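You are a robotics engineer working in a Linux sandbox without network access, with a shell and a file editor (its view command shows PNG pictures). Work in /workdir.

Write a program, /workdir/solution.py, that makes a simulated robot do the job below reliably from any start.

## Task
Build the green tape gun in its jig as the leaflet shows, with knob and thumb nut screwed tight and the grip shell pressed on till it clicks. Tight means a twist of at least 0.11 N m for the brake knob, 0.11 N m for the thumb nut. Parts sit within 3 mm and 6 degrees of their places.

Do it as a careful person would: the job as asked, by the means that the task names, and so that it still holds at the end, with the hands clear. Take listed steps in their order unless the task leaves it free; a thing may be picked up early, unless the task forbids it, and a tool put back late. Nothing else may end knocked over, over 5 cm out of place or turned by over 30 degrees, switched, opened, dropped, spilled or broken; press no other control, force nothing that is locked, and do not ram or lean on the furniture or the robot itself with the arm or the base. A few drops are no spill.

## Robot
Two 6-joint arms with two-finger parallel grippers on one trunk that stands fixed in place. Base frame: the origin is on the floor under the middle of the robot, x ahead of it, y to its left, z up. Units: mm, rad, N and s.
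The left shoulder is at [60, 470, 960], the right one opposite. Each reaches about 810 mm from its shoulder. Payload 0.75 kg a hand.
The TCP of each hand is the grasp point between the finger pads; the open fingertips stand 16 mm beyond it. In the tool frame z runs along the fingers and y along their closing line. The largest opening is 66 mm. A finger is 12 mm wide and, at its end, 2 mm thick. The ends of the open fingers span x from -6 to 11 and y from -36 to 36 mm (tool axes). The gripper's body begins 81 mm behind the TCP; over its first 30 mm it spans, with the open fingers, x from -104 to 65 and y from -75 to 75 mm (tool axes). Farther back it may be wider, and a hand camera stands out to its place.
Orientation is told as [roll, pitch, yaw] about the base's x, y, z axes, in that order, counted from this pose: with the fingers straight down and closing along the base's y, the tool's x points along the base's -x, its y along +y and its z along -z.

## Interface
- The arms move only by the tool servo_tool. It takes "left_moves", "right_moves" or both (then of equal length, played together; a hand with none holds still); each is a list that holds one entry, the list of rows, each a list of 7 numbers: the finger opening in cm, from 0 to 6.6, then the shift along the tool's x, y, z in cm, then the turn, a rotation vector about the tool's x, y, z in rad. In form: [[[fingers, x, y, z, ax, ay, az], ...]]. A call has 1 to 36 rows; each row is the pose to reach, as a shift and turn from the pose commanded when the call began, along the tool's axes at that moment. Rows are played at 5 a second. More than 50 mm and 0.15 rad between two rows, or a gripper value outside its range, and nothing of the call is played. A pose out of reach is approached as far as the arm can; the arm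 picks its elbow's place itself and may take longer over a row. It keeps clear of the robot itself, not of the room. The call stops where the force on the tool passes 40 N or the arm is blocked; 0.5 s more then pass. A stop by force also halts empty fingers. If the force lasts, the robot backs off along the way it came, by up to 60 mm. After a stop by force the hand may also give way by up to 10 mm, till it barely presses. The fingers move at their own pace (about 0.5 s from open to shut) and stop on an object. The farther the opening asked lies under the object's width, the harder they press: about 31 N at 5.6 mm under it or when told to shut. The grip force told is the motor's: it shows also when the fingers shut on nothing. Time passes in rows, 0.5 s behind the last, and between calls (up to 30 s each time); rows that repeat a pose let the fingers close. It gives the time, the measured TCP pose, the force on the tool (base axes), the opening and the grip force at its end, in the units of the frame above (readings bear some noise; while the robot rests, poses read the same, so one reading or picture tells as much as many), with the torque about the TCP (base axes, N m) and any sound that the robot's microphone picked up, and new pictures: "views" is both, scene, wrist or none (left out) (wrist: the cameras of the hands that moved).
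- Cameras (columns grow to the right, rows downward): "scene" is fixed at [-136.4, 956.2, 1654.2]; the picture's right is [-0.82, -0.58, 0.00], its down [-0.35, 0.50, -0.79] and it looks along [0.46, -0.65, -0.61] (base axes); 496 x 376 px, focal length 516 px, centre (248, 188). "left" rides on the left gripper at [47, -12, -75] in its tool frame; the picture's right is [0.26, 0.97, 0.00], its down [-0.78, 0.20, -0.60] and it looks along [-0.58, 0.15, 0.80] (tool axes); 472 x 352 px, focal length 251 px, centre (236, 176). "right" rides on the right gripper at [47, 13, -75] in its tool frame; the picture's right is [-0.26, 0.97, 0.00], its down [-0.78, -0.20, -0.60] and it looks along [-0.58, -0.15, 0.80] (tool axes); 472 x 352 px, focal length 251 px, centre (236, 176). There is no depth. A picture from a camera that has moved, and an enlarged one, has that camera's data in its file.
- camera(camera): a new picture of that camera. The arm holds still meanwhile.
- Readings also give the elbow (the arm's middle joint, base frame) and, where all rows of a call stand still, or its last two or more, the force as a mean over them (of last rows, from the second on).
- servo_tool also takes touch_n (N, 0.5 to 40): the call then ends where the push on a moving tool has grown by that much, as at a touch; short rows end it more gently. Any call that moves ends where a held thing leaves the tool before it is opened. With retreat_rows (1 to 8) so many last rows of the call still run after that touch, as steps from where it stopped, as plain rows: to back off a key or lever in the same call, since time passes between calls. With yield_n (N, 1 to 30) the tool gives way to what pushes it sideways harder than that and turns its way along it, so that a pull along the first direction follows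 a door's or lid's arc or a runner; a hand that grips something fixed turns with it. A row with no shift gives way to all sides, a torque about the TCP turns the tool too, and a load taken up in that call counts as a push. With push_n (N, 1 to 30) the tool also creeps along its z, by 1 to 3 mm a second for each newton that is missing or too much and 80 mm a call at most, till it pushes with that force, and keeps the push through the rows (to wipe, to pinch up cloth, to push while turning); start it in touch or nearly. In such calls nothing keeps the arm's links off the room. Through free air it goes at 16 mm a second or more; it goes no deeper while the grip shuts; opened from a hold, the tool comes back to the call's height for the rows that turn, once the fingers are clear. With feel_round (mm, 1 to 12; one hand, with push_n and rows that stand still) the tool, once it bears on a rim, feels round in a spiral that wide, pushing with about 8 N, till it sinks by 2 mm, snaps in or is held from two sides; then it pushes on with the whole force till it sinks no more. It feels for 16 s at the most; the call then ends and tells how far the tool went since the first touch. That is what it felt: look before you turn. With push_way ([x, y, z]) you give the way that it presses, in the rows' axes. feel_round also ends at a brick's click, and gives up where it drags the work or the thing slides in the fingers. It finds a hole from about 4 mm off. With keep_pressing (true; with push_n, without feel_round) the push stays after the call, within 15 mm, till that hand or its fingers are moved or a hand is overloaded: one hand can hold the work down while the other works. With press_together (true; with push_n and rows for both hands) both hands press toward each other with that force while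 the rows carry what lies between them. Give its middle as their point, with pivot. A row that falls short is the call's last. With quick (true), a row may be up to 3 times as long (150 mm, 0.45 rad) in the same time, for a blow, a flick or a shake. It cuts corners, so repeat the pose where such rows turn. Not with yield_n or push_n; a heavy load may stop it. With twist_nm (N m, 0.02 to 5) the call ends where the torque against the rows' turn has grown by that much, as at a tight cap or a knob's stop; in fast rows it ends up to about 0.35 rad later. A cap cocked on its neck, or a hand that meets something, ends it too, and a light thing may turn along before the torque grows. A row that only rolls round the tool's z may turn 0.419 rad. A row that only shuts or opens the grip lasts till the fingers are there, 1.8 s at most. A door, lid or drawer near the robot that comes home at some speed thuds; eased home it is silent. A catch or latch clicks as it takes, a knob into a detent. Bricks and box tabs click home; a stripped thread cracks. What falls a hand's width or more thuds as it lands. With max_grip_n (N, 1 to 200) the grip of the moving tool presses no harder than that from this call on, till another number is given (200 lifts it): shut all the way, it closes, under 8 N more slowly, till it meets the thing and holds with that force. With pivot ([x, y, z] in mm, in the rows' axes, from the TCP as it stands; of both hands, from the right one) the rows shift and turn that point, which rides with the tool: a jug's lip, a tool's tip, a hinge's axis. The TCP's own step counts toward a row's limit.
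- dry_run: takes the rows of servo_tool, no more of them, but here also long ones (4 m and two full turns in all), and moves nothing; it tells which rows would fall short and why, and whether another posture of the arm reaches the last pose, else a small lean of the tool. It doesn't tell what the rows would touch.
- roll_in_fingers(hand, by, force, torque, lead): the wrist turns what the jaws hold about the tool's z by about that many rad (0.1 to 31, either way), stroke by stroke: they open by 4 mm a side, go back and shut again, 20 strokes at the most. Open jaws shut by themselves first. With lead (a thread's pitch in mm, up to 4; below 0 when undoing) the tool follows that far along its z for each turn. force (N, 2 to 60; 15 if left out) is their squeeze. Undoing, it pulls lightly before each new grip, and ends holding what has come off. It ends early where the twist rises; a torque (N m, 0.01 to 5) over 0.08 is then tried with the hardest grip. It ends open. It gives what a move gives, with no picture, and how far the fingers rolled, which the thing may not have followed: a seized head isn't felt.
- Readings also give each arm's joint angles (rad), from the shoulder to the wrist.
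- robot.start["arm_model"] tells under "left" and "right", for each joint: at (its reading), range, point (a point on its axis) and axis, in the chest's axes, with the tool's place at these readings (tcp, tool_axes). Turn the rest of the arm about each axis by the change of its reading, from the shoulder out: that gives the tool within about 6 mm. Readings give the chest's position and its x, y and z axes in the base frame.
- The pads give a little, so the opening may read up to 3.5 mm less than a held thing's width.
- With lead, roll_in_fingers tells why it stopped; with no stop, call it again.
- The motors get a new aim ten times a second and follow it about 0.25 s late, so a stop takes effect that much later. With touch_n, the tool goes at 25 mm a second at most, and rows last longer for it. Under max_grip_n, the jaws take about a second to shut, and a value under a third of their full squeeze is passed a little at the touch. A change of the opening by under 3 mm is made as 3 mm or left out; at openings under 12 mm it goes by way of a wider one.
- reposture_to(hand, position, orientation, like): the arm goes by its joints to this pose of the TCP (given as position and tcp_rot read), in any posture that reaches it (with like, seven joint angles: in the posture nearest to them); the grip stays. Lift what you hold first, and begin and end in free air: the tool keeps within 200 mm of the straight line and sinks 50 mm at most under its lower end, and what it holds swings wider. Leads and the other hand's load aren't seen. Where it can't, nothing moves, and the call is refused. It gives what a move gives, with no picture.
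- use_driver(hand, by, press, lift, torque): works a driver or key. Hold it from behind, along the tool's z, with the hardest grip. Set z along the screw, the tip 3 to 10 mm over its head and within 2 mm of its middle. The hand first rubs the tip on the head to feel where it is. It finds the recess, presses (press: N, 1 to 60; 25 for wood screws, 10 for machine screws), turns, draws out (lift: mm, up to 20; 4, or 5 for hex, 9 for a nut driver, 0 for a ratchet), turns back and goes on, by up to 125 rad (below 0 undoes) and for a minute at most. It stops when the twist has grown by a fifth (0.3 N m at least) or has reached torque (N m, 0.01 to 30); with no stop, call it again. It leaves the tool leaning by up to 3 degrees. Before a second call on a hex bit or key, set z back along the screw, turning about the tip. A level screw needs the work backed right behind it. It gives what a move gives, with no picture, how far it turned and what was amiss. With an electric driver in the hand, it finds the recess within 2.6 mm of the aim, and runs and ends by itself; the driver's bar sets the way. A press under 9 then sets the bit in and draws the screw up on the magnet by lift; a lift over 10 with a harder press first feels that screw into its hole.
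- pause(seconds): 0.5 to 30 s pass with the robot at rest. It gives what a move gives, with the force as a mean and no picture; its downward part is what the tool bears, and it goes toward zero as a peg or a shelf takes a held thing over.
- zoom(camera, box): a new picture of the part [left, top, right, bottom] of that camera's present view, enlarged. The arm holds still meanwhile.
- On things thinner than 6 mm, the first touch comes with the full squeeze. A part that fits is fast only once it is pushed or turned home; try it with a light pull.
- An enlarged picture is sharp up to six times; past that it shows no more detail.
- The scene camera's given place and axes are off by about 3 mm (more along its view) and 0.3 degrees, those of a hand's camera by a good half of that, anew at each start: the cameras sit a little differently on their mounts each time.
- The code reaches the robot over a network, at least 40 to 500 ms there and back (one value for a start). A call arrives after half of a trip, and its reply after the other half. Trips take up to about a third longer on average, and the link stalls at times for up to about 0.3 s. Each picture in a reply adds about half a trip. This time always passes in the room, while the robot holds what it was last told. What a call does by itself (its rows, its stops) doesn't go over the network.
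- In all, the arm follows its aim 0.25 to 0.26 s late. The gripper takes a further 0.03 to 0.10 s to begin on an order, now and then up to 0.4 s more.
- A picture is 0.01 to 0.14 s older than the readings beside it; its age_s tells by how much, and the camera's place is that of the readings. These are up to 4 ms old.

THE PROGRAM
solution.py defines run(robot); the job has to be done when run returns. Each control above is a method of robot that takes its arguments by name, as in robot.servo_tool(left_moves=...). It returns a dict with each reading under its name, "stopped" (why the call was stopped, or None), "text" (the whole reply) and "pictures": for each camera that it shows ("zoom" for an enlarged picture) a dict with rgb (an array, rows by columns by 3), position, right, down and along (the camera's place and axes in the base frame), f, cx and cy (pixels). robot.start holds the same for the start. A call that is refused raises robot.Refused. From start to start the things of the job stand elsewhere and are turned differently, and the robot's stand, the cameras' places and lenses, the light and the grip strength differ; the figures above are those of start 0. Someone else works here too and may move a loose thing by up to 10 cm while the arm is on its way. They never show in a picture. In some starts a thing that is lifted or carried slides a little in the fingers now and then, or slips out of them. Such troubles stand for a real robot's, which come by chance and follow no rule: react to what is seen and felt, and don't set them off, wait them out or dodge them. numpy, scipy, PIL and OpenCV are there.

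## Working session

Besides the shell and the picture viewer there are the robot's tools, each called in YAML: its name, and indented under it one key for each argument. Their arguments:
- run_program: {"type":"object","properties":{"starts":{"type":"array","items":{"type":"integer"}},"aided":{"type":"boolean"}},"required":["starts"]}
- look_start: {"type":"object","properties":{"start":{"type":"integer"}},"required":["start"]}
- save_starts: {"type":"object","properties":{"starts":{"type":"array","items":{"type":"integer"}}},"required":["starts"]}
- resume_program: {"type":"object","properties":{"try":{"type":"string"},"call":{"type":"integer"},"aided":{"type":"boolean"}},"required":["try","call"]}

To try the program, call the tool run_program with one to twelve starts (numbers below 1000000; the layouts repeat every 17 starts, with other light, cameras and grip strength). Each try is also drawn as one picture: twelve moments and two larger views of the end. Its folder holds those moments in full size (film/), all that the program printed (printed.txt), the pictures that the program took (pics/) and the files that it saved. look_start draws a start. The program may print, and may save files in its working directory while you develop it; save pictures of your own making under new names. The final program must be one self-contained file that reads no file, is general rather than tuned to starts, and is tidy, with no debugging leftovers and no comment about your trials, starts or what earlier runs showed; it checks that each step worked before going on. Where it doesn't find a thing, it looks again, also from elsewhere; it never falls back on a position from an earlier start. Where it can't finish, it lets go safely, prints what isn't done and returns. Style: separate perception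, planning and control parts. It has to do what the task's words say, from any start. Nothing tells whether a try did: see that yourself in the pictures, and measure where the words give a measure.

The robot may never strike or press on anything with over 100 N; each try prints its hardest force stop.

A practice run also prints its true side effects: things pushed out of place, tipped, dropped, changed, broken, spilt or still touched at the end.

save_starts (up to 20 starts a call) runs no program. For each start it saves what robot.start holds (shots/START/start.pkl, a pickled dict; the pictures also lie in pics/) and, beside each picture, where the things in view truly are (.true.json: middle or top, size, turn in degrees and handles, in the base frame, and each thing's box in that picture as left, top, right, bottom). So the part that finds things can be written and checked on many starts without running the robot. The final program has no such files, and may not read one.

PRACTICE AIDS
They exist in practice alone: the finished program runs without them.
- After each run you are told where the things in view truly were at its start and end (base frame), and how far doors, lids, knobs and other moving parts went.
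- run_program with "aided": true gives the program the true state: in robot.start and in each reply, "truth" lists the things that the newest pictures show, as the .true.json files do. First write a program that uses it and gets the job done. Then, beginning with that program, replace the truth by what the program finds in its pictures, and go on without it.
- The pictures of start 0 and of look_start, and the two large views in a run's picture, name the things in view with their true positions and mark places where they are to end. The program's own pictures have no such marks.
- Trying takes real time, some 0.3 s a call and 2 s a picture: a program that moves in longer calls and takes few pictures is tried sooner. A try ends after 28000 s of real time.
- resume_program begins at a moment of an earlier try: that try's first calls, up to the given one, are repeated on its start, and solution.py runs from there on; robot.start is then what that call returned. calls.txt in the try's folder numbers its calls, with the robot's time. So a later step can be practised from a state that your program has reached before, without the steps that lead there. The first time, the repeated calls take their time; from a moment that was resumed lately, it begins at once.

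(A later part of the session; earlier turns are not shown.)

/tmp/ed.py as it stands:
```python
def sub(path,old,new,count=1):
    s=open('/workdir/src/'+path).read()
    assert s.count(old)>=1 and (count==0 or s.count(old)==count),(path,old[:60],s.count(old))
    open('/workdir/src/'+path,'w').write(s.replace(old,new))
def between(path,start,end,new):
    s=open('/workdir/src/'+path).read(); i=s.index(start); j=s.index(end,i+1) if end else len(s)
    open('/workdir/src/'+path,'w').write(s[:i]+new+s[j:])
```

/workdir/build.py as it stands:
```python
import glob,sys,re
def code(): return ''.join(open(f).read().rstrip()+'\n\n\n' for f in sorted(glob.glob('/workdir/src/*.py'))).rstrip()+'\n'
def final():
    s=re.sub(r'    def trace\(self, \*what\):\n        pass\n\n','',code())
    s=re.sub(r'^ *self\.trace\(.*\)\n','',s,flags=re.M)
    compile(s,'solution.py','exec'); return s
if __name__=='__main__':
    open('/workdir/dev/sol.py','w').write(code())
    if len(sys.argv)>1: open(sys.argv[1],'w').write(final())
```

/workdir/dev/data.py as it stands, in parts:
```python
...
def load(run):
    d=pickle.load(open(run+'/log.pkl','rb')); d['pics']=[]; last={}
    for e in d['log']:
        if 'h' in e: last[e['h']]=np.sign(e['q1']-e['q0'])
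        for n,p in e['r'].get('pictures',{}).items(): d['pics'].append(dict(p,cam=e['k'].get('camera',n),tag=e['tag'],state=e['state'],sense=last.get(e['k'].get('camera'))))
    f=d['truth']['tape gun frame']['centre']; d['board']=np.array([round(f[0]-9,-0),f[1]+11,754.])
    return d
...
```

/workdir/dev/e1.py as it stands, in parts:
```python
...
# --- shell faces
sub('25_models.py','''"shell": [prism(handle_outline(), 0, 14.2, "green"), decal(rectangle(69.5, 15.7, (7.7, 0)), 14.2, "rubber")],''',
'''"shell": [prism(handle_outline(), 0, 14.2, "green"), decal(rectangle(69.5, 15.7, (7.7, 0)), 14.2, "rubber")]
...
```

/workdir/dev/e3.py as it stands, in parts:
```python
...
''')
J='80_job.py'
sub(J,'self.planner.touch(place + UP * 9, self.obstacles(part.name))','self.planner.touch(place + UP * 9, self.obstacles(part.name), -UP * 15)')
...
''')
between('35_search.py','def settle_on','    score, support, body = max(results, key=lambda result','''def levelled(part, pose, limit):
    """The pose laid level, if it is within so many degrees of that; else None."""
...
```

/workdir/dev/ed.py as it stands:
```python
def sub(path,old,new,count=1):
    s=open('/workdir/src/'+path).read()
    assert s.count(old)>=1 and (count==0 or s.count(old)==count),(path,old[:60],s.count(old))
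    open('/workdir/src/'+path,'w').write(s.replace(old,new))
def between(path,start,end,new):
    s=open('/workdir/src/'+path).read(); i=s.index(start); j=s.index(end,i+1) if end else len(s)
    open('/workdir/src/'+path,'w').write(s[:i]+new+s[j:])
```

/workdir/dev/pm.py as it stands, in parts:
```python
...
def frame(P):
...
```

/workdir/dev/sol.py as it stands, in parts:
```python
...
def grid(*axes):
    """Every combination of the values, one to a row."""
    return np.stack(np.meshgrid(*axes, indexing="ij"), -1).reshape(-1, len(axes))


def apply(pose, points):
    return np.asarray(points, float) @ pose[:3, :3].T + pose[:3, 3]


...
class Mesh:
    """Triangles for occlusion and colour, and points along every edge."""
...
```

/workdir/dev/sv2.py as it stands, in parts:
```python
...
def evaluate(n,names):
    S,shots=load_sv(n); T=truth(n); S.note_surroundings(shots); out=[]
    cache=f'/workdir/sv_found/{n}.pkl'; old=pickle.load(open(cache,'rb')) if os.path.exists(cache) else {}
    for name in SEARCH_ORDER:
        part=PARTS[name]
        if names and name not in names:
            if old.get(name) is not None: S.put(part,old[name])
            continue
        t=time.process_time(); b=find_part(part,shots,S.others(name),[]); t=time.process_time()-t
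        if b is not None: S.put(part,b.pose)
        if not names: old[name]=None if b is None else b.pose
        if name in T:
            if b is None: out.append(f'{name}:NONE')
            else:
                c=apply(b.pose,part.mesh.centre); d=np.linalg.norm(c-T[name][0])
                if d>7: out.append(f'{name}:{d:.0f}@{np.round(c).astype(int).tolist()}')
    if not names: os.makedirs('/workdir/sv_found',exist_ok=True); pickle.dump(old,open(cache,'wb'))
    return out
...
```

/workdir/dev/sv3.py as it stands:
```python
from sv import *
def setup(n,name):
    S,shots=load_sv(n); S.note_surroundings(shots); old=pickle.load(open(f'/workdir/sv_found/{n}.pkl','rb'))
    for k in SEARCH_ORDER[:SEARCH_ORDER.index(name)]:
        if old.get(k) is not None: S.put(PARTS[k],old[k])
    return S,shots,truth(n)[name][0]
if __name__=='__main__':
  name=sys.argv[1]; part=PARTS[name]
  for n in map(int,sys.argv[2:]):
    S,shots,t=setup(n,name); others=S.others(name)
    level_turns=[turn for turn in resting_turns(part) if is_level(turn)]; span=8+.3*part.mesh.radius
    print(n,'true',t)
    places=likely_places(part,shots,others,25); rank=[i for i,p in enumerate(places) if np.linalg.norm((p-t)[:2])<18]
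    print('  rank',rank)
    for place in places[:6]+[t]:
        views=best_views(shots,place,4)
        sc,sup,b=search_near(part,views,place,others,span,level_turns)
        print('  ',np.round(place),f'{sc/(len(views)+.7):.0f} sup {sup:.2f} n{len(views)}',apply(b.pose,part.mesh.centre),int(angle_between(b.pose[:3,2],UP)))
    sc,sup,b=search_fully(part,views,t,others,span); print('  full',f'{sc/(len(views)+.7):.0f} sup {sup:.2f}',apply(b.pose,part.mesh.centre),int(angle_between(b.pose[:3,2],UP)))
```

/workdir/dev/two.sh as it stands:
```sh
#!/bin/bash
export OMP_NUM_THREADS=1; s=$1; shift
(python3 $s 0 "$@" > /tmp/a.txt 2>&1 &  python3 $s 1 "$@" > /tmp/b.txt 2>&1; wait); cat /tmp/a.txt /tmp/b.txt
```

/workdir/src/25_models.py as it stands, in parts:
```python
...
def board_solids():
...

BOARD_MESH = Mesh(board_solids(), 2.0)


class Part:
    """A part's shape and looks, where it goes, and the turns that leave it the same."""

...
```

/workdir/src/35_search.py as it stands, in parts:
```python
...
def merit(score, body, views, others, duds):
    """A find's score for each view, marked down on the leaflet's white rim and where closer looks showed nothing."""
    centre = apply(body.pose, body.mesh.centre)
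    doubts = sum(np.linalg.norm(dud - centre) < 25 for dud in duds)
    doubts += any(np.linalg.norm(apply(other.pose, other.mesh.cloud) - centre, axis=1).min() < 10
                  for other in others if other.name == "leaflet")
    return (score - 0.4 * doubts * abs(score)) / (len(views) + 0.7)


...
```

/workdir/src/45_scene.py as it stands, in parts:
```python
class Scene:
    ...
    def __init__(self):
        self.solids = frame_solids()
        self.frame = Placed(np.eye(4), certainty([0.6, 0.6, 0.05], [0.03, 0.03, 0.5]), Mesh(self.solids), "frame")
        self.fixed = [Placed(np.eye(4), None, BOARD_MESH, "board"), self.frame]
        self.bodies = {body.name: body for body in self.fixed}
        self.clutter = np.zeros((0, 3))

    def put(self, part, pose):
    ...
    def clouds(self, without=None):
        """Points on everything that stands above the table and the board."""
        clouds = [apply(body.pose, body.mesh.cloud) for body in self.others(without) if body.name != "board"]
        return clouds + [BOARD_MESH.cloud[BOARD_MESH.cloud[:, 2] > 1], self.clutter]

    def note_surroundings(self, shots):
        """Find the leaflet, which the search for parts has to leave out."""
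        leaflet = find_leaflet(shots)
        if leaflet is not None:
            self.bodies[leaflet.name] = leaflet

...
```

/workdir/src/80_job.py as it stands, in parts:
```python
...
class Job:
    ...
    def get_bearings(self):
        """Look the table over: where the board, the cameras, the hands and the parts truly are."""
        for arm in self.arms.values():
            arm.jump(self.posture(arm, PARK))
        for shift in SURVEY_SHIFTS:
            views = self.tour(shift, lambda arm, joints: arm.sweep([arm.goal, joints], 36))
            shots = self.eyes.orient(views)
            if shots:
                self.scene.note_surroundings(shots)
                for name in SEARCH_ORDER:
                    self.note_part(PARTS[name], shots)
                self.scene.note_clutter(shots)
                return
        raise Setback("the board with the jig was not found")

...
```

View /tmp/m.png

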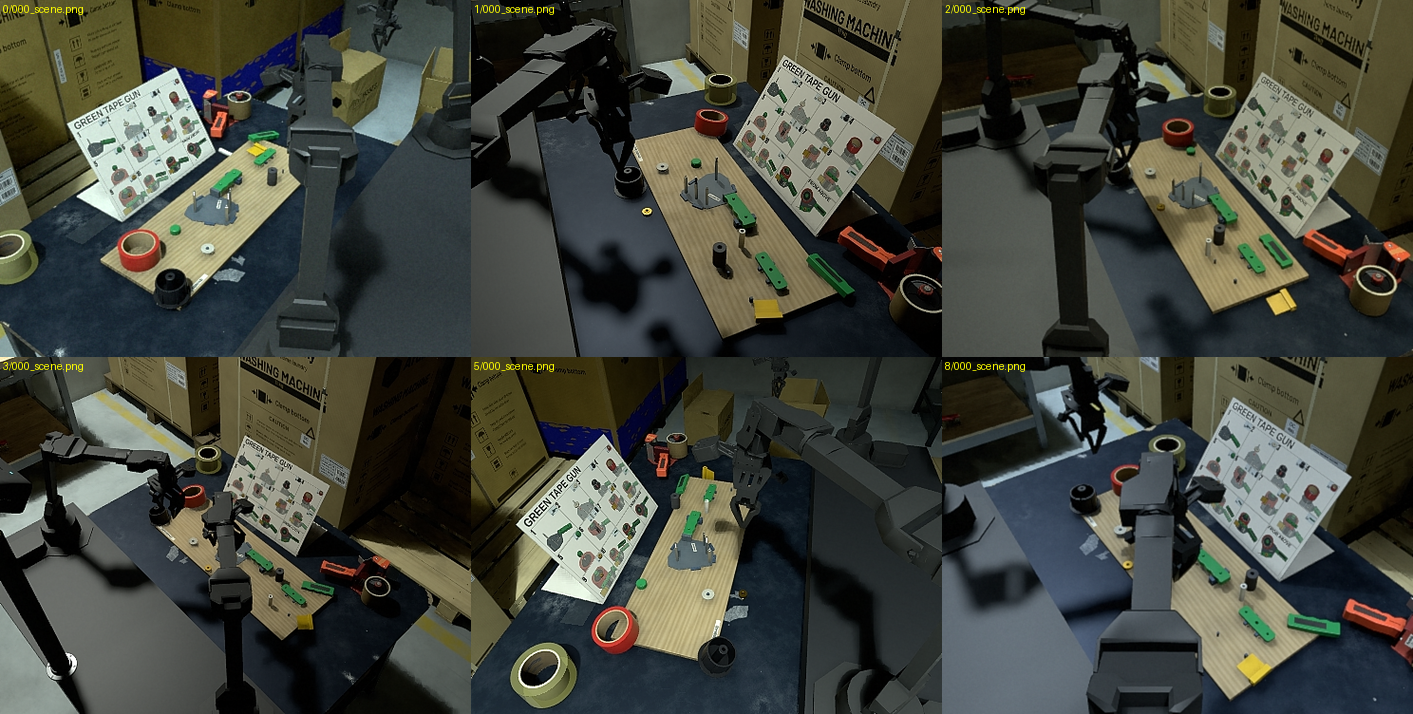

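```bash
cd /workdir; python3 - <<'E'
import json,numpy as np
A=[];B=[]
for n,px in {0:[(258,358),(421,158)],1:[(67,128),(115,376)],5:[(359,108),(353,376)],3:[(116,193),(295,376)],8:[(43,190),(152,376)]}.items():
    j=json.load(open(f'shots/{n}/pics/000_scene.json')); p=np.array(j['position'])
    for u,v in px:
        d=np.array(j['along'])+np.array(j['right'])*(u-j['cx'])/j['f']+np.array(j['down'])*(v-j['cy'])/j['f']
        print(n,[np.round(p+d*(z-p[2])/d[2])[:2] for z in (800,850,900)])
E
python3 -c "
import pickle;s=pickle.load(open('shots/0/start.pkl','rb'));print(s['arm_model']['left']['point'][:2]);print([ (n,pickle.load(open(f'shots/{n}/start.pkl','rb'))['chest position']) for n in range(0,17,2)])"
```

```text
0 [array([184., 468.]), array([165., 497.]), array([147., 525.])]
0 [array([ 174., -368.]), array([ 156., -290.]), array([ 137., -213.])]
1 [array([175., 463.]), array([180., 372.]), array([185., 281.])]
1 [array([ 181., -353.]), array([ 186., -383.]), array([ 191., -412.])]
5 [array([ 180., -469.]), array([ 189., -385.]), array([ 197., -302.])]
5 [array([163., 476.]), array([173., 494.]), array([183., 511.])]
3 [array([182., 363.]), array([165., 318.]), array([147., 273.])]
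3 [array([ 177., -525.]), array([ 160., -537.]), array([ 143., -549.])]
8 [array([115., 421.]), array([113., 363.]), array([111., 305.])]
8 [array([ 128., -131.]), array([ 125., -154.]), array([ 122., -177.])]
[[60.0, 470.0, -48.1], [60.0, 470.0, 0.0]]
[(0, [-0.0, -0.1, 960.0]), (2, [0.0, 0.1, 960.0]), (4, [-0.0, 0.1, 959.8]), (6, [-0.0, 0.2, 959.7]), (8, [0.2, 0.1, 960.0]), (10, [-0.2, 0.0, 960.0]), (12, [0.0, -0.0, 959.9]), (14, [-0.1, -0.1, 959.9]), (16, [-0.4, 0.1, 959.9])]
```

```bash
cd /workdir/dev; cat /tmp/sv.txt; python3 - <<'E'
from ed import *
sub('25_models.py','''BOARD_MESH = Mesh(board_solids(), 2.0)
''','''BOARD_MESH = Mesh(board_solids(), 2.0)
# The top and the front of the robot's stand, in the base frame.
STAND = np.r_[grid(np.arange(185, 40, -8), np.arange(-640, 641, 8), [825]),
              grid([185], np.arange(-640, 641, 8), np.arange(745, 825, 8))]
''')
sub('45_scene.py','''        self.clutter = np.zeros((0, 3))
''','''        self.clutter = self.stand = np.zeros((0, 3))
''')
sub('45_scene.py','self.clutter]','self.clutter, self.stand]')
sub('45_scene.py','''    def note_surroundings(self, shots):
        """Find the leaflet, which the search for parts has to leave out."""
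''','''    def note_surroundings(self, shots, base):
        """Put the robot's stand in its place and find the leaflet, which the search for parts has to leave out."""
        self.stand = apply(base, STAND)
''')
sub('80_job.py','note_surroundings(shots)','note_surroundings(shots, self.calibration.base)')
E
sleep 200; cat /tmp/sv.txt; pgrep -f sv2.py
```

```text
72 (4) wiper:8@[28, -358, -6] guide:389@[161, 94, 0]
cpu 200
109 (7) guide:431@[170, 157, 1]
cpu 181
```

```bash
cd /workdir/dev; python3 - <<'E'
from ed import *
sub('35_search.py','axis=1).min() < 10','axis=1).min() < 20')
E
cd ..; python3 build.py; cd dev; sed -i 's/S.note_surroundings(shots)/S.note_surroundings(shots,np.eye(4))/' sv2.py sv3.py; ./two.sh sv2.py guide
```

```text
cpu 58
cpu 69
```

run_program:
  starts: [110,111,112,113,114,115]

```text
start 110: the program ran to its end; ended at 1643 s after 738 calls; force stops 0; side effects: none; picture: runs/039_start110/film.png
truly, at the start (base frame, mm): felt washer middle [430.0, 275.0, 765.0], turned -90.0 degrees; tape hub middle [403.0, 435.0, 784.0], turned -72.0 degrees; red tape roll middle [548.0, 427.0, 778.0], turned -137.0 degrees; rubber roller middle [593.0, -64.0, 780.0], turned 73.0 degrees; guide roller middle [552.0, -80.0, 780.0], turned 14.0 degrees; tape wiper middle [454.0, -229.0, 761.0], turned -85.0 degrees; cheek plate middle [530.0, -155.0, 765.0], turned -90.0 degrees; brake knob middle [510.0, 278.0, 762.0], turned -90.0 degrees; thumb nut middle [384.0, 157.0, 760.0], turned -69.0 degrees; grip shell middle [632.0, -229.0, 761.0], turned 131.0 degrees; tape gun board middle [505.0, 100.0, 757.0], turned -90.0 degrees; tape gun frame middle [514.0, 89.0, 793.0], turned -90.0 degrees; clear tape roll middle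 [722.0, 481.0, 776.0], turned -96.0 degrees
truly, at the end (base frame, mm): tape hub middle [551.0, 175.0, 791.0], turned -5.0 degrees; red tape roll middle [551.0, 175.0, 788.0], turned 175.0 degrees; rubber roller middle [472.0, 126.0, 783.0], turned 90.0 degrees; guide roller middle [488.0, 95.0, 783.0], turned 59.0 degrees; tape wiper middle [448.0, 174.0, 783.0], turned -64.0 degrees; cheek plate middle [472.0, 126.0, 812.0], turned -63.0 degrees; brake knob middle [551.0, 175.0, 830.0], turned 53.0 degrees; thumb nut middle [472.0, 126.0, 822.0], turned -86.0 degrees; grip shell middle [545.0, 27.0, 790.0], turned -91.0 degrees
truly, parts that move: first clear tape length turns from 0 (shut) to 140 (open) degrees: -0 at the start, -0 to -0 on the way, -0 at the end; orange gun brake knob turns from 0 (shut) to 180 (open) degrees: 0 at the start, 0 to 0 on the way, 0 at the end; orange gun hub turns from 0 (shut) to 360 (open) degrees: -0 at the start, -0 to -0 on the way, -0 at the end; orange gun tape guide turns from 0 (shut) to 38 (open) degrees: -0.2 at the start, -0.2 to -0.2 on the way, -0.2 at the end; orange gun roller turns from 0 (shut) to 360 (open) degrees: -0 at the start, -0 to -0 on the way, -0 at the end; second clear tape length turns from 0 (shut) to 140 (open) degrees: 0 at the start, 0 to 0 on the way, 0 at the end; third clear tape length turns from 0 (shut) to 140 (open) degrees: 0 at the start, 0 to 0 on the way, 0 at the end
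LEFT [] calls 738 cpu 238

start 111: the program ran to its end; ended at 1961 s after 827 calls; force stops 0; side effects: none; picture: runs/039_start111/film.png
truly, at the start (base frame, mm): felt washer middle [480.0, 125.0, 765.0], turned -90.0 degrees; tape hub middle [447.0, 217.0, 784.0], turned 151.0 degrees; red tape roll middle [624.0, 182.0, 778.0], turned 105.0 degrees; rubber roller middle [495.0, -210.0, 780.0], turned -90.0 degrees; guide roller middle [625.0, -232.0, 780.0], turned 52.0 degrees; tape wiper middle [571.0, -414.0, 753.0], turned -102.0 degrees; cheek plate middle [580.0, -305.0, 765.0], turned -90.0 degrees; brake knob middle [527.0, 113.0, 762.0], turned -90.0 degrees; thumb nut middle [440.0, 58.0, 760.0], turned 155.0 degrees; grip shell middle [654.0, -398.0, 761.0], turned 107.0 degrees; tape gun board middle [555.0, -50.0, 757.0], turned -90.0 degrees; tape gun frame middle [564.0, -61.0, 793.0], turned -90.0 degrees
truly, at the end (base frame, mm): tape hub middle [601.0, 25.0, 791.0], turned 82.0 degrees; red tape roll middle [600.0, 25.0, 788.0], turned 122.0 degrees; rubber roller middle [523.0, -25.0, 783.0], turned -87.0 degrees; guide roller middle [540.0, -56.0, 783.0], turned 42.0 degrees; tape wiper middle [498.0, 22.0, 783.0], turned -62.0 degrees; cheek plate middle [523.0, -25.0, 812.0], turned -62.0 degrees; brake knob middle [601.0, 25.0, 830.0], turned -165.0 degrees; thumb nut middle [523.0, -25.0, 822.0], turned -150.0 degrees; grip shell middle [598.0, -123.0, 790.0], turned -90.0 degrees
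truly, parts that move: clear tape end turns from 0 (shut) to 140 (open) degrees: 0 at the start, 0 to 0 on the way, 0 at the end; eighth clear tape length turns from 0 (shut) to 140 (open) degrees: 0 at the start, 0 to 0 on the way, 0 at the end; orange gun brake knob turns from 0 (shut) to 180 (open) degrees: 0 at the start, 0 to 0 on the way, 0 at the end; orange gun hub turns from 0 (shut) to 360 (open) degrees: -0 at the start, -0 to -0 on the way, -0 at the end; orange gun tape guide turns from 0 (shut) to 38 (open) degrees: -0.2 at the start, -0.2 to -0.2 on the way, -0.2 at the end; first clear tape length turns from 0 (shut) to 140 (open) degrees: -0 at the start, -0 to -0 on the way, -0 at the end; second clear tape length turns from 0 (shut) to 140 (open) degrees: 0 at the start, 0 to 0 on the way, 0 at the end; orange gun roller turns from 0 (shut) to 360 (open) degrees: -0 at the start, -0 to -0 on the way, -0 at the end
hub: slipped out of the fingers
nut: the arm was stopped (stopped in row 16 (right hand): the held thing left the tool; the commanded pose is now the measured one)
nut: slipped out of the fingers
LEFT [] calls 827 cpu 218

start 112: the program ran to its end; ended at 1529 s after 670 calls; force stops 0; side effects: none; picture: runs/039_start112/film.png
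truly, at the start (base frame, mm): felt washer middle [480.0, 225.0, 765.0], turned -90.0 degrees; tape hub middle [495.0, 325.0, 784.0], turned -90.0 degrees; red tape roll middle [633.0, 357.0, 778.0], turned 143.0 degrees; rubber roller middle [551.0, -113.0, 780.0], turned -137.0 degrees; guide roller middle [659.0, -129.0, 780.0], turned -20.0 degrees; tape wiper middle [681.0, -251.0, 759.0], turned 87.0 degrees; cheek plate middle [580.0, -205.0, 765.0], turned -90.0 degrees; brake knob middle [607.0, 225.0, 762.0], turned -172.0 degrees; thumb nut middle [459.0, -234.0, 760.0], turned -3.0 degrees; grip shell middle [502.0, -313.0, 755.0], turned -1.0 degrees; tape gun board middle [555.0, 50.0, 757.0], turned -90.0 degrees; tape gun frame middle [564.0, 39.0, 793.0], turned -90.0 degrees
truly, at the end (base frame, mm): tape hub middle [601.0, 124.0, 791.0], turned -153.0 degrees; red tape roll middle [601.0, 123.0, 788.0], turned 129.0 degrees; rubber roller middle [522.0, 73.0, 783.0], turned -107.0 degrees; guide roller middle [539.0, 42.0, 783.0], turned -35.0 degrees; tape wiper middle [497.0, 121.0, 783.0], turned -62.0 degrees; cheek plate middle [523.0, 74.0, 812.0], turned -62.0 degrees; brake knob middle [601.0, 124.0, 830.0], turned -151.0 degrees; thumb nut middle [523.0, 74.0, 822.0], turned 2.0 degrees; grip shell middle [597.0, -24.0, 790.0], turned -90.0 degrees
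truly, parts that move: orange gun brake knob turns from 0 (shut) to 180 (open) degrees: 0 at the start, 0 to 0 on the way, 0 at the end; orange gun hub turns from 0 (shut) to 360 (open) degrees: -0 at the start, -0 to -0 on the way, -0 at the end; orange gun tape guide turns from 0 (shut) to 38 (open) degrees: -0.2 at the start, -0.2 to -0.2 on the way, -0.2 at the end; orange gun roller turns from 0 (shut) to 360 (open) degrees: -0 at the start, -0 to -0 on the way, -0 at the end; first clear tape length turns from 0 (shut) to 140 (open) degrees: -0 at the start, -0 to -0 on the way, -0 at the end
LEFT [] calls 670 cpu 205

start 113: the program ran to its end; ended at 1599 s after 689 calls; force stops 0; side effects: none; picture: runs/039_start113/film.png
truly, at the start (base frame, mm): felt washer middle [480.0, 175.0, 765.0], turned -90.0 degrees; tape hub middle [450.0, 270.0, 784.0], turned 79.0 degrees; red tape roll middle [628.0, 317.0, 778.0], turned -114.0 degrees; rubber roller middle [495.0, -160.0, 780.0], turned -90.0 degrees; guide roller middle [653.0, -123.0, 780.0], turned -83.0 degrees; tape wiper middle [578.0, -349.0, 759.0], turned 152.0 degrees; cheek plate middle [580.0, -255.0, 765.0], turned -90.0 degrees; brake knob middle [546.0, 161.0, 762.0], turned -120.0 degrees; thumb nut middle [397.0, -255.0, 746.0], turned 164.0 degrees; grip shell middle [674.0, -258.0, 761.0], turned -14.0 degrees; tape gun board middle [555.0, 0.0, 757.0], turned -90.0 degrees; tape gun frame middle [564.0, -11.0, 793.0], turned -90.0 degrees
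truly, at the end (base frame, mm): tape hub middle [599.0, 74.0, 791.0], turned -1.0 degrees; red tape roll middle [599.0, 74.0, 788.0], turned -157.0 degrees; rubber roller middle [522.0, 24.0, 783.0], turned -105.0 degrees; guide roller middle [538.0, -7.0, 783.0], turned -24.0 degrees; tape wiper middle [496.0, 72.0, 783.0], turned -62.0 degrees; cheek plate middle [522.0, 25.0, 812.0], turned -62.0 degrees; brake knob middle [600.0, 75.0, 830.0], turned -94.0 degrees; thumb nut middle [522.0, 25.0, 822.0], turned -99.0 degrees; grip shell middle [596.0, -73.0, 790.0], turned -90.0 degrees
truly, parts that move: orange gun brake knob turns from 0 (shut) to 180 (open) degrees: 0 at the start, 0 to 0 on the way, 0 at the end; orange gun hub turns from 0 (shut) to 360 (open) degrees: -0 at the start, -0 to -0 on the way, -0 at the end; orange gun tape guide turns from 0 (shut) to 38 (open) degrees: -0.2 at the start, -0.2 to -0.2 on the way, -0.2 at the end; orange gun roller turns from 0 (shut) to 360 (open) degrees: -0 at the start, -0 to -0 on the way, -0 at the end; first clear tape length turns from 0 (shut) to 140 (open) degrees: -0 at the start, -0 to -0 on the way, -0 at the end; second clear tape length turns from 0 (shut) to 140 (open) degrees: 0 at the start, 0 to 0 on the way, 0 at the end; third clear tape length turns from 0 (shut) to 140 (open) degrees: 0 at the start, 0 to 0 on the way, 0 at the end
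LEFT [] calls 689 cpu 181

start 114: the program ran to its end; ended at 1673 s after 707 calls; force stops 0; side effects: none; picture: runs/039_start114/film.png
truly, at the start (base frame, mm): felt washer middle [480.0, 125.0, 765.0], turned -90.0 degrees; tape hub middle [453.0, 269.0, 784.0], turned 127.0 degrees; red tape roll middle [603.0, 311.0, 776.0], turned 96.0 degrees; rubber roller middle [653.0, -273.0, 780.0], turned -28.0 degrees; guide roller middle [540.0, -273.0, 780.0], turned -180.0 degrees; tape wiper middle [505.0, -384.0, 759.0], turned -164.0 degrees; cheek plate middle [580.0, -305.0, 765.0], turned -90.0 degrees; brake knob middle [631.0, 139.0, 762.0], turned 10.0 degrees; thumb nut middle [410.0, 154.0, 752.0], turned -91.0 degrees; grip shell middle [664.0, -384.0, 761.0], turned -177.0 degrees; tape gun board middle [555.0, -50.0, 757.0], turned -90.0 degrees; tape gun frame middle [564.0, -61.0, 793.0], turned -90.0 degrees
truly, at the end (base frame, mm): tape hub middle [600.0, 25.0, 791.0], turned -163.0 degrees; red tape roll middle [600.0, 25.0, 788.0], turned 10.0 degrees; rubber roller middle [522.0, -25.0, 783.0], turned 48.0 degrees; guide roller middle [539.0, -56.0, 783.0], turned -106.0 degrees; tape wiper middle [497.0, 23.0, 783.0], turned -62.0 degrees; cheek plate middle [522.0, -25.0, 812.0], turned -62.0 degrees; brake knob middle [601.0, 25.0, 830.0], turned 51.0 degrees; thumb nut middle [522.0, -25.0, 822.0], turned -35.0 degrees; grip shell middle [596.0, -123.0, 790.0], turned -90.0 degrees
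truly, parts that move: orange gun brake knob turns from 0 (shut) to 180 (open) degrees: 0 at the start, 0 to 0 on the way, 0 at the end; orange gun hub turns from 0 (shut) to 360 (open) degrees: -0 at the start, -0 to -0 on the way, -0 at the end; orange gun tape guide turns from 0 (shut) to 38 (open) degrees: -0.2 at the start, -0.2 to -0.2 on the way, -0.2 at the end; first clear tape length turns from 0 (shut) to 140 (open) degrees: -0 at the start, -0 to -0 on the way, -0 at the end; second clear tape length turns from 0 (shut) to 140 (open) degrees: 0 at the start, 0 to 0 on the way, 0 at the end; orange gun roller turns from 0 (shut) to 360 (open) degrees: -0 at the start, -0 to -0 on the way, -0 at the end
knob: it did not go onto its post
LEFT [] calls 707 cpu 187

start 115: the program ran to its end; ended at 1580 s after 699 calls; force stops 0; side effects: none; picture: runs/039_start115/film.png
truly, at the start (base frame, mm): felt washer middle [480.0, 125.0, 765.0], turned -90.0 degrees; tape hub middle [447.0, 314.0, 782.0], turned -28.0 degrees; red tape roll middle [631.0, 260.0, 778.0], turned -19.0 degrees; rubber roller middle [495.0, -210.0, 780.0], turned -90.0 degrees; guide roller middle [582.0, -208.0, 780.0], turned -103.0 degrees; tape wiper middle [544.0, -306.0, 763.0], turned -128.0 degrees; cheek plate middle [581.0, -306.0, 767.0], turned -90.0 degrees; brake knob middle [616.0, 111.0, 762.0], turned 1.0 degrees; thumb nut middle [442.0, -63.0, 760.0], turned -104.0 degrees; grip shell middle [666.0, -374.0, 761.0], turned -110.0 degrees; tape gun board middle [555.0, -50.0, 757.0], turned -90.0 degrees; tape gun frame middle [564.0, -61.0, 793.0], turned -90.0 degrees
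truly, at the end (base frame, mm): tape hub middle [601.0, 24.0, 791.0], turned -138.0 degrees; red tape roll middle [601.0, 24.0, 788.0], turned -69.0 degrees; rubber roller middle [522.0, -26.0, 783.0], turned -99.0 degrees; guide roller middle [539.0, -57.0, 783.0], turned -115.0 degrees; tape wiper middle [497.0, 22.0, 783.0], turned -62.0 degrees; cheek plate middle [522.0, -26.0, 812.0], turned -62.0 degrees; brake knob middle [600.0, 24.0, 830.0], turned 36.0 degrees; thumb nut middle [522.0, -26.0, 822.0], turned -91.0 degrees; grip shell middle [596.0, -124.0, 790.0], turned -90.0 degrees
truly, parts that move: orange gun brake knob turns from 0 (shut) to 180 (open) degrees: 0 at the start, 0 to 0 on the way, 0 at the end; orange gun hub turns from 0 (shut) to 360 (open) degrees: -0 at the start, -0 to -0 on the way, -0 at the end; orange gun tape guide turns from 0 (shut) to 38 (open) degrees: -0.2 at the start, -0.2 to -0.2 on the way, -0.2 at the end; first clear tape length turns from 0 (shut) to 140 (open) degrees: -0 at the start, -0 to -0 on the way, -0 at the end; orange gun roller turns from 0 (shut) to 360 (open) degrees: -0 at the start, -0 to -0 on the way, -0 at the end
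LEFT [] calls 699 cpu 189
```

```bash
cd /workdir; grep -h "heard" runs/03[89]*/trace.txt | sed 's/<[0-9]* //' | cut -c1-120 | sort | uniq -c; ./odd.py 039 2 | grep -v unregistered | cut -c1-140 | head -70
```

```text
     12    servo_tool> heard: snap
##### 039_start110
[180 340s] move knob left hand over
[198 394s] move knob right set down
[225 471s] move knob right hand over
[386 885s] lower guide 9 [-2.6 -4.9 -4.3] [-0.4 -0.2 3.1]
[463 1012s] move wiper right hand over
[522 1126s] at grasp cheek right [-0.2 -0.8 -0.5] 4.2 0.0
[526 1130s] move cheek right hand over
[600 1257s] held nut v61 sup 0.52 sc 2.7 [-32.6 26. 73.5] t 4 n4 in [2.2 -0. 11.3] w 23.0
[679 1532s] at grasp shell right [0.1 0.2 -0.3] 4.4 0.9
!! LEFT [] calls 738 cpu 238
was48/28 hub153/80 rol242/130 kno311/168 gui809/344 rub905/404 wip990/452 che1096/513 nut1192/564 she1508/670 1634
##### 039_start111
<87 servo_tool> stopped in row 5 (left hand): the held thing left the tool; the commanded pose is now the measured one
!! hub: slipped out of the fingers
[460 1048s] move wiper right hand over
[476 1094s] at grasp wiper left [1.3 -1.2 4.4]
[532 1205s] move cheek right hand over
[591 1308s] held nut v56 sup 0.00 sc -inf [-99.8 124.7 32.6] t 15 n2 in [3. -4.9 15.5] w 22.9
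[596 1316s] held nut v57 sup 0.30 sc -1.5 [-114.2 110.1 44.1] t 5 n4 in [3. -4.9 15.5] w 22.9
<597 servo_tool> stopped in row 16 (right hand): the held thing left the tool; the commanded pose is now the measured on
!! nut: the arm was stopped (stopped in row 16 (right hand): the held thing left the tool; the commanded pose is now the
!! nut: slipped out of the fingers
!! LEFT [] calls 827 cpu 218
was52/28 hub158/77 rol319/150 kno398/193 gui823/336 rub915/388 wip1014/447 che1166/519 nut1275/578 she1838/768 1951
##### 039_start112
[384 879s] at grasp wiper right [0.3 -1. -0.8] 5.6 1.5
[389 884s] move wiper right hand over
[444 989s] at grasp cheek right [-0.7 1.1 0.6] 3.9 0.0
[448 993s] move cheek right hand over
[602 1399s] at grasp shell right [-0.7 0.1 1.2] 4.3 0.3
[606 1403s] move shell right set down
!! LEFT [] calls 670 cpu 205
was48/28 hub152/79 rol240/125 kno308/164 gui690/276 rub770/325 wip858/377 che969/438 nut1046/487 she1377/595 1520
##### 039_start113
[400 892s] move wiper right hand over
[457 1011s] move cheek right hand over
[624 1474s] move shell right set down
!! LEFT [] calls 689 cpu 181
was48/28 hub138/69 rol213/109 kno282/145 gui683/276 rub775/332 wip861/384 che976/446 nut1067/498 she1438/607 1590
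##### 039_start114
[195 397s] lower knob 9 [5.5 3.1 4.8] [-1.8 1.6 10.4]
!! knob: it did not go onto its post
[432 995s] move wiper right hand over
[491 1112s] move cheek right hand over
[677 1624s] lower shell 9 [0.4 0.1 3.6] [0. 1.8 12.6]
!! LEFT [] calls 707 cpu 187
was52/28 hub156/77 rol235/114 kno318/156 gui795/324 rub886/374 wip965/420 che1071/474 nut1170/532 she1539/641 1664
##### 039_start115
[409 916s] move wiper right hand over
[471 1036s] move cheek right hand over
[535 1140s] held nut v51 sup 0.53 sc 2.5 [-36.6 23.2 83.2] t 2 n4 in [4.1 -0.4 18.8] w 23.0
[550 1159s] held nut v53 sup 0.49 sc 2.9 [-33.7 25.3 84.6] t 2 n4 in [5. -0.2 16.9] w 23.0
!! LEFT [] calls 699 cpu 189
was48/28 hub144/73 rol234/122 kno309/164 gui736/303 rub810/347 wip890/398 che997/456 nut1098/514 she1474/644 1570
```

run_program:
  starts: [116,117,118,119,120,122]

```text
start 116: the program ran to its end; ended at 1640 s after 693 calls; force stops 0; side effects: none; picture: runs/040_start116/film.png
truly, at the start (base frame, mm): felt washer middle [480.0, 225.0, 765.0], turned -90.0 degrees; tape hub middle [408.0, 96.0, 781.0], turned -155.0 degrees; red tape roll middle [526.0, 396.0, 778.0], turned -57.0 degrees; rubber roller middle [495.0, -110.0, 780.0], turned -90.0 degrees; guide roller middle [535.0, -166.0, 780.0], turned 20.0 degrees; tape wiper middle [577.0, -321.0, 765.0], turned 11.0 degrees; cheek plate middle [580.0, -205.0, 765.0], turned -90.0 degrees; brake knob middle [661.0, 213.0, 762.0], turned -138.0 degrees; thumb nut middle [465.0, -297.0, 760.0], turned 81.0 degrees; grip shell middle [700.0, -288.0, 755.0], turned -102.0 degrees; tape gun frame middle [564.0, 39.0, 793.0], turned -90.0 degrees; tape gun board middle [555.0, 50.0, 757.0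], turned -90.0 degrees
truly, at the end (base frame, mm): tape hub middle [600.0, 124.0, 791.0], turned 112.0 degrees; red tape roll middle [600.0, 124.0, 788.0], turned -117.0 degrees; rubber roller middle [522.0, 75.0, 783.0], turned -82.0 degrees; guide roller middle [538.0, 44.0, 783.0], turned -28.0 degrees; cheek plate middle [522.0, 75.0, 812.0], turned -63.0 degrees; brake knob middle [601.0, 124.0, 830.0], turned -135.0 degrees; thumb nut middle [522.0, 75.0, 822.0], turned 91.0 degrees; grip shell middle [595.0, -24.0, 790.0], turned -91.0 degrees
truly, parts that move: orange gun brake knob turns from 0 (shut) to 180 (open) degrees: 0 at the start, 0 to 0 on the way, 0 at the end; orange gun hub turns from 0 (shut) to 360 (open) degrees: -0 at the start, -0 to -0 on the way, -0 at the end; first clear tape length turns from 0 (shut) to 140 (open) degrees: -0 at the start, -0 to -0 on the way, -0 at the end; second clear tape length turns from 0 (shut) to 140 (open) degrees: 0 at the start, 0 to 0 on the way, 0 at the end; orange gun tape guide turns from 0 (shut) to 38 (open) degrees: -0.2 at the start, -0.2 to -0.2 on the way, -0.2 at the end; orange gun roller turns from 0 (shut) to 360 (open) degrees: -0 at the start, -0 to -0 on the way, -0 at the end
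LEFT [] calls 693 cpu 207

start 117: the program ran to its end; ended at 1719 s after 710 calls; force stops 0; side effects: none; picture: runs/040_start117/film.png
truly, at the start (base frame, mm): felt washer middle [480.0, 125.0, 765.0], turned -90.0 degrees; tape hub middle [457.0, 223.0, 784.0], turned 73.0 degrees; red tape roll middle [624.0, 318.0, 775.0], turned -28.0 degrees; rubber roller middle [508.0, -225.0, 780.0], turned -107.0 degrees; guide roller middle [710.0, -186.0, 761.0], turned 36.0 degrees; tape wiper middle [490.0, -350.0, 779.0], turned 0.0 degrees; cheek plate middle [580.0, -305.0, 765.0], turned -90.0 degrees; brake knob middle [610.0, 128.0, 762.0], turned -14.0 degrees; thumb nut middle [387.0, -30.0, 746.0], turned -1.0 degrees; grip shell middle [667.0, -283.0, 761.0], turned -109.0 degrees; tape gun frame middle [564.0, -61.0, 793.0], turned -90.0 degrees; tape gun board middle [555.0, -50.0, 757.0], turned -90.0 degrees
truly, at the end (base frame, mm): tape hub middle [601.0, 24.0, 791.0], turned 129.0 degrees; red tape roll middle [601.0, 24.0, 788.0], turned -111.0 degrees; rubber roller middle [523.0, -25.0, 783.0], turned -107.0 degrees; guide roller middle [539.0, -56.0, 783.0], turned 105.0 degrees; tape wiper middle [498.0, 22.0, 783.0], turned -63.0 degrees; cheek plate middle [523.0, -25.0, 812.0], turned -63.0 degrees; brake knob middle [601.0, 23.0, 830.0], turned -2.0 degrees; thumb nut middle [522.0, -25.0, 822.0], turned 67.0 degrees; grip shell middle [595.0, -125.0, 790.0], turned -90.0 degrees
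truly, parts that move: clear tape end turns from 0 (shut) to 140 (open) degrees: 0 at the start, 0 to 0 on the way, 0 at the end; orange gun brake knob turns from 0 (shut) to 180 (open) degrees: 0 at the start, 0 to 0 on the way, 0 at the end; orange gun hub turns from 0 (shut) to 360 (open) degrees: -0 at the start, -0 to -0 on the way, -0 at the end; orange gun tape guide turns from 0 (shut) to 38 (open) degrees: -0.2 at the start, -0.2 to -0.2 on the way, -0.2 at the end; first clear tape length turns from 0 (shut) to 140 (open) degrees: -0 at the start, -0 to -0 on the way, -0 at the end; second clear tape length turns from 0 (shut) to 140 (open) degrees: 0 at the start, 0 to 0 on the way, 0 at the end; orange gun roller turns from 0 (shut) to 360 (open) degrees: -0 at the start, -0 to -0 on the way, -0 at the end
LEFT [] calls 710 cpu 186

start 118: the program ran to its end; ended at 1772 s after 713 calls; force stops 0; side effects: none; picture: runs/040_start118/film.png
truly, at the start (base frame, mm): felt washer middle [480.0, 125.0, 765.0], turned -90.0 degrees; tape hub middle [381.0, 138.0, 770.0], turned 125.0 degrees; red tape roll middle [705.0, 262.0, 774.0], turned 41.0 degrees; rubber roller middle [678.0, -136.0, 780.0], turned 99.0 degrees; guide roller middle [539.0, -202.0, 780.0], turned 103.0 degrees; tape wiper middle [602.0, -400.0, 759.0], turned 32.0 degrees; cheek plate middle [580.0, -305.0, 765.0], turned -90.0 degrees; brake knob middle [676.0, 101.0, 762.0], turned 63.0 degrees; thumb nut middle [380.0, -116.0, 746.0], turned -171.0 degrees; grip shell middle [503.0, -408.0, 760.0], turned -127.0 degrees; tape gun board middle [555.0, -50.0, 757.0], turned -90.0 degrees; tape gun frame middle [564.0, -61.0, 793.0], turned -90.0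 degrees
truly, at the end (base frame, mm): tape hub middle [602.0, 24.0, 791.0], turned -157.0 degrees; red tape roll middle [601.0, 24.0, 788.0], turned 14.0 degrees; rubber roller middle [523.0, -26.0, 783.0], turned 70.0 degrees; guide roller middle [539.0, -57.0, 783.0], turned 80.0 degrees; tape wiper middle [499.0, 22.0, 783.0], turned -63.0 degrees; cheek plate middle [523.0, -26.0, 812.0], turned -62.0 degrees; brake knob middle [601.0, 23.0, 830.0], turned 40.0 degrees; thumb nut middle [523.0, -26.0, 822.0], turned 122.0 degrees; grip shell middle [596.0, -125.0, 790.0], turned -91.0 degrees
truly, parts that move: first clear tape length turns from 0 (shut) to 140 (open) degrees: -0 at the start, -0 to -0 on the way, -0 at the end; orange gun hub turns from 0 (shut) to 360 (open) degrees: -0 at the start, -0 to -0 on the way, -0 at the end; orange gun tape guide turns from 0 (shut) to 38 (open) degrees: -0.2 at the start, -0.2 to -0.2 on the way, -0.2 at the end; second clear tape length turns from 0 (shut) to 140 (open) degrees: 0 at the start, 0 to 0 on the way, 0 at the end; third clear tape length turns from 0 (shut) to 140 (open) degrees: 0 at the start, 0 to 0 on the way, 0 at the end; orange gun brake knob turns from 0 (shut) to 180 (open) degrees: 0 at the start, 0 to 0 on the way, 0 at the end; orange gun roller turns from 0 (shut) to 360 (open) degrees: -0 at the start, -0 to -0 on the way, -0 at the end
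shell: the arm was stopped (it could not keep to its way)
LEFT [] calls 713 cpu 195

start 119: the program ran to its end; ended at 1743 s after 770 calls; force stops 0; side effects: none; picture: runs/040_start119/film.png
truly, at the start (base frame, mm): felt washer middle [430.0, 275.0, 765.0], turned -90.0 degrees; tape hub middle [415.0, 429.0, 784.0], turned 94.0 degrees; red tape roll middle [557.0, 386.0, 778.0], turned -114.0 degrees; rubber roller middle [445.0, -60.0, 780.0], turned -90.0 degrees; guide roller middle [662.0, -123.0, 747.0], turned -94.0 degrees; tape wiper middle [574.0, -175.0, 762.0], turned -103.0 degrees; cheek plate middle [530.0, -155.0, 765.0], turned -91.0 degrees; brake knob middle [545.0, 266.0, 762.0], turned -7.0 degrees; thumb nut middle [448.0, -240.0, 760.0], turned -6.0 degrees; grip shell middle [603.0, -262.0, 759.0], turned -112.0 degrees; tape gun frame middle [514.0, 89.0, 793.0], turned -90.0 degrees; tape gun board middle [505.0, 100.0, 757.0], turned -90.0 degrees
truly, at the end (base frame, mm): tape hub middle [550.0, 175.0, 791.0], turned 22.0 degrees; red tape roll middle [550.0, 175.0, 788.0], turned -113.0 degrees; rubber roller middle [471.0, 126.0, 783.0], turned -91.0 degrees; guide roller middle [488.0, 95.0, 783.0], turned 123.0 degrees; tape wiper middle [447.0, 173.0, 783.0], turned -63.0 degrees; cheek plate middle [472.0, 126.0, 812.0], turned -62.0 degrees; brake knob middle [550.0, 175.0, 830.0], turned 11.0 degrees; thumb nut middle [472.0, 126.0, 822.0], turned -6.0 degrees; grip shell middle [545.0, 27.0, 790.0], turned -90.0 degrees
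truly, parts that move: orange gun brake knob turns from 0 (shut) to 180 (open) degrees: 0 at the start, 0 to 0 on the way, 0 at the end; orange gun hub turns from 0 (shut) to 360 (open) degrees: -0 at the start, -0 to -0 on the way, -0 at the end; orange gun tape guide turns from 0 (shut) to 38 (open) degrees: -0.2 at the start, -0.2 to -0.2 on the way, -0.2 at the end; orange gun roller turns from 0 (shut) to 360 (open) degrees: -0 at the start, -0 to -0 on the way, -0 at the end; first clear tape length turns from 0 (shut) to 140 (open) degrees: -0 at the start, -0 to -0 on the way, -0 at the end; orange gun wiper turns from -20 (shut) to 50 (open) degrees: 0 at the start, 0 to 0 on the way, 0 at the end
nut: the arm was stopped (stopped in row 19 (right hand): the held thing left the tool; the commanded pose is now the measured one)
nut: slipped out of the fingers
nut: the arm was stopped (stopped in row 8 (right hand): the held thing left the tool; the commanded pose is now the measured one)
nut: slipped out of the fingers
LEFT [] calls 770 cpu 268

start 120: the program ran to its end; ended at 1958 s after 853 calls; force stops 0; side effects: none; picture: runs/040_start120/film.png
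truly, at the start (base frame, mm): felt washer middle [480.0, 125.0, 765.0], turned -90.0 degrees; tape hub middle [379.0, 100.0, 770.0], turned -75.0 degrees; red tape roll middle [692.0, 273.0, 774.0], turned -171.0 degrees; rubber roller middle [492.0, -235.0, 780.0], turned -96.0 degrees; guide roller middle [557.0, -212.0, 780.0], turned -114.0 degrees; tape wiper middle [528.0, -381.0, 759.0], turned -111.0 degrees; cheek plate middle [580.0, -305.0, 765.0], turned -90.0 degrees; brake knob middle [575.0, 109.0, 762.0], turned -15.0 degrees; thumb nut middle [393.0, -13.0, 746.0], turned -29.0 degrees; grip shell middle [692.0, -360.0, 759.0], turned 102.0 degrees; tape gun frame middle [564.0, -61.0, 793.0], turned -90.0 degrees; tape gun board middle [555.0, -50.0, 757.0], turned -90.0 degrees
truly, at the end (base frame, mm): tape hub middle [602.0, 23.0, 791.0], turned -130.0 degrees; red tape roll middle [601.0, 24.0, 788.0], turned 171.0 degrees; rubber roller middle [523.0, -26.0, 783.0], turned 25.0 degrees; guide roller middle [540.0, -57.0, 783.0], turned -75.0 degrees; tape wiper middle [499.0, 22.0, 783.0], turned -63.0 degrees; cheek plate middle [523.0, -26.0, 812.0], turned -62.0 degrees; brake knob middle [602.0, 23.0, 830.0], turned 15.0 degrees; thumb nut middle [523.0, -26.0, 822.0], turned -51.0 degrees; grip shell middle [596.0, -125.0, 790.0], turned -91.0 degrees
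truly, parts that move: orange gun brake knob turns from 0 (shut) to 180 (open) degrees: 0 at the start, 0 to 0 on the way, 0 at the end; orange gun hub turns from 0 (shut) to 360 (open) degrees: -0 at the start, -0 to -0 on the way, -0 at the end; orange gun tape guide turns from 0 (shut) to 38 (open) degrees: -0.2 at the start, -0.2 to -0.2 on the way, -0.2 at the end; first clear tape length turns from 0 (shut) to 140 (open) degrees: -0 at the start, -0 to -0 on the way, -0 at the end; second clear tape length turns from 0 (shut) to 140 (open) degrees: 0 at the start, 0 to 0 on the way, 0 at the end; orange gun roller turns from 0 (shut) to 360 (open) degrees: -0 at the start, -0 to -0 on the way, -0 at the end
knob: it did not go onto its post
LEFT [] calls 853 cpu 301

start 122: the program ran to its end; ended at 1607 s after 688 calls; force stops 0; side effects: none; picture: runs/040_start122/film.png
truly, at the start (base frame, mm): felt washer middle [430.0, 175.0, 765.0], turned -90.0 degrees; tape hub middle [413.0, 371.0, 780.0], turned 37.0 degrees; red tape roll middle [582.0, 359.0, 776.0], turned 92.0 degrees; rubber roller middle [547.0, -170.0, 780.0], turned 154.0 degrees; guide roller middle [445.0, -225.0, 780.0], turned -90.0 degrees; tape wiper middle [479.0, -355.0, 757.0], turned -37.0 degrees; cheek plate middle [530.0, -255.0, 765.0], turned -90.0 degrees; brake knob middle [578.0, 163.0, 762.0], turned 23.0 degrees; thumb nut middle [388.0, 37.0, 760.0], turned 159.0 degrees; grip shell middle [614.0, -294.0, 761.0], turned -61.0 degrees; tape gun board middle [505.0, 0.0, 757.0], turned -90.0 degrees; tape gun frame middle [514.0, -11.0, 793.0], turned -90.0 degrees; tape gun leaflet middle [765.0, 82.0, 873.0], turned -88.0 degrees
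truly, at the end (base frame, mm): tape hub middle [551.0, 74.0, 791.0], turned -92.0 degrees; red tape roll middle [552.0, 74.0, 788.0], turned 22.0 degrees; rubber roller middle [472.0, 25.0, 783.0], turned -178.0 degrees; guide roller middle [488.0, -6.0, 783.0], turned -170.0 degrees; tape wiper middle [448.0, 73.0, 783.0], turned -63.0 degrees; cheek plate middle [472.0, 25.0, 812.0], turned -63.0 degrees; brake knob middle [551.0, 74.0, 830.0], turned 41.0 degrees; thumb nut middle [472.0, 25.0, 822.0], turned 130.0 degrees; grip shell middle [545.0, -74.0, 790.0], turned -91.0 degrees
truly, parts that move: orange gun brake knob turns from 0 (shut) to 180 (open) degrees: 0 at the start, 0 to 0 on the way, 0 at the end; orange gun hub turns from 0 (shut) to 360 (open) degrees: -0 at the start, -0 to -0 on the way, -0 at the end; orange gun tape guide turns from 0 (shut) to 38 (open) degrees: -0.2 at the start, -0.2 to -0.2 on the way, -0.2 at the end; orange gun roller turns from 0 (shut) to 360 (open) degrees: -0 at the start, -0 to -0 on the way, -0 at the end
LEFT [] calls 688 cpu 195
```

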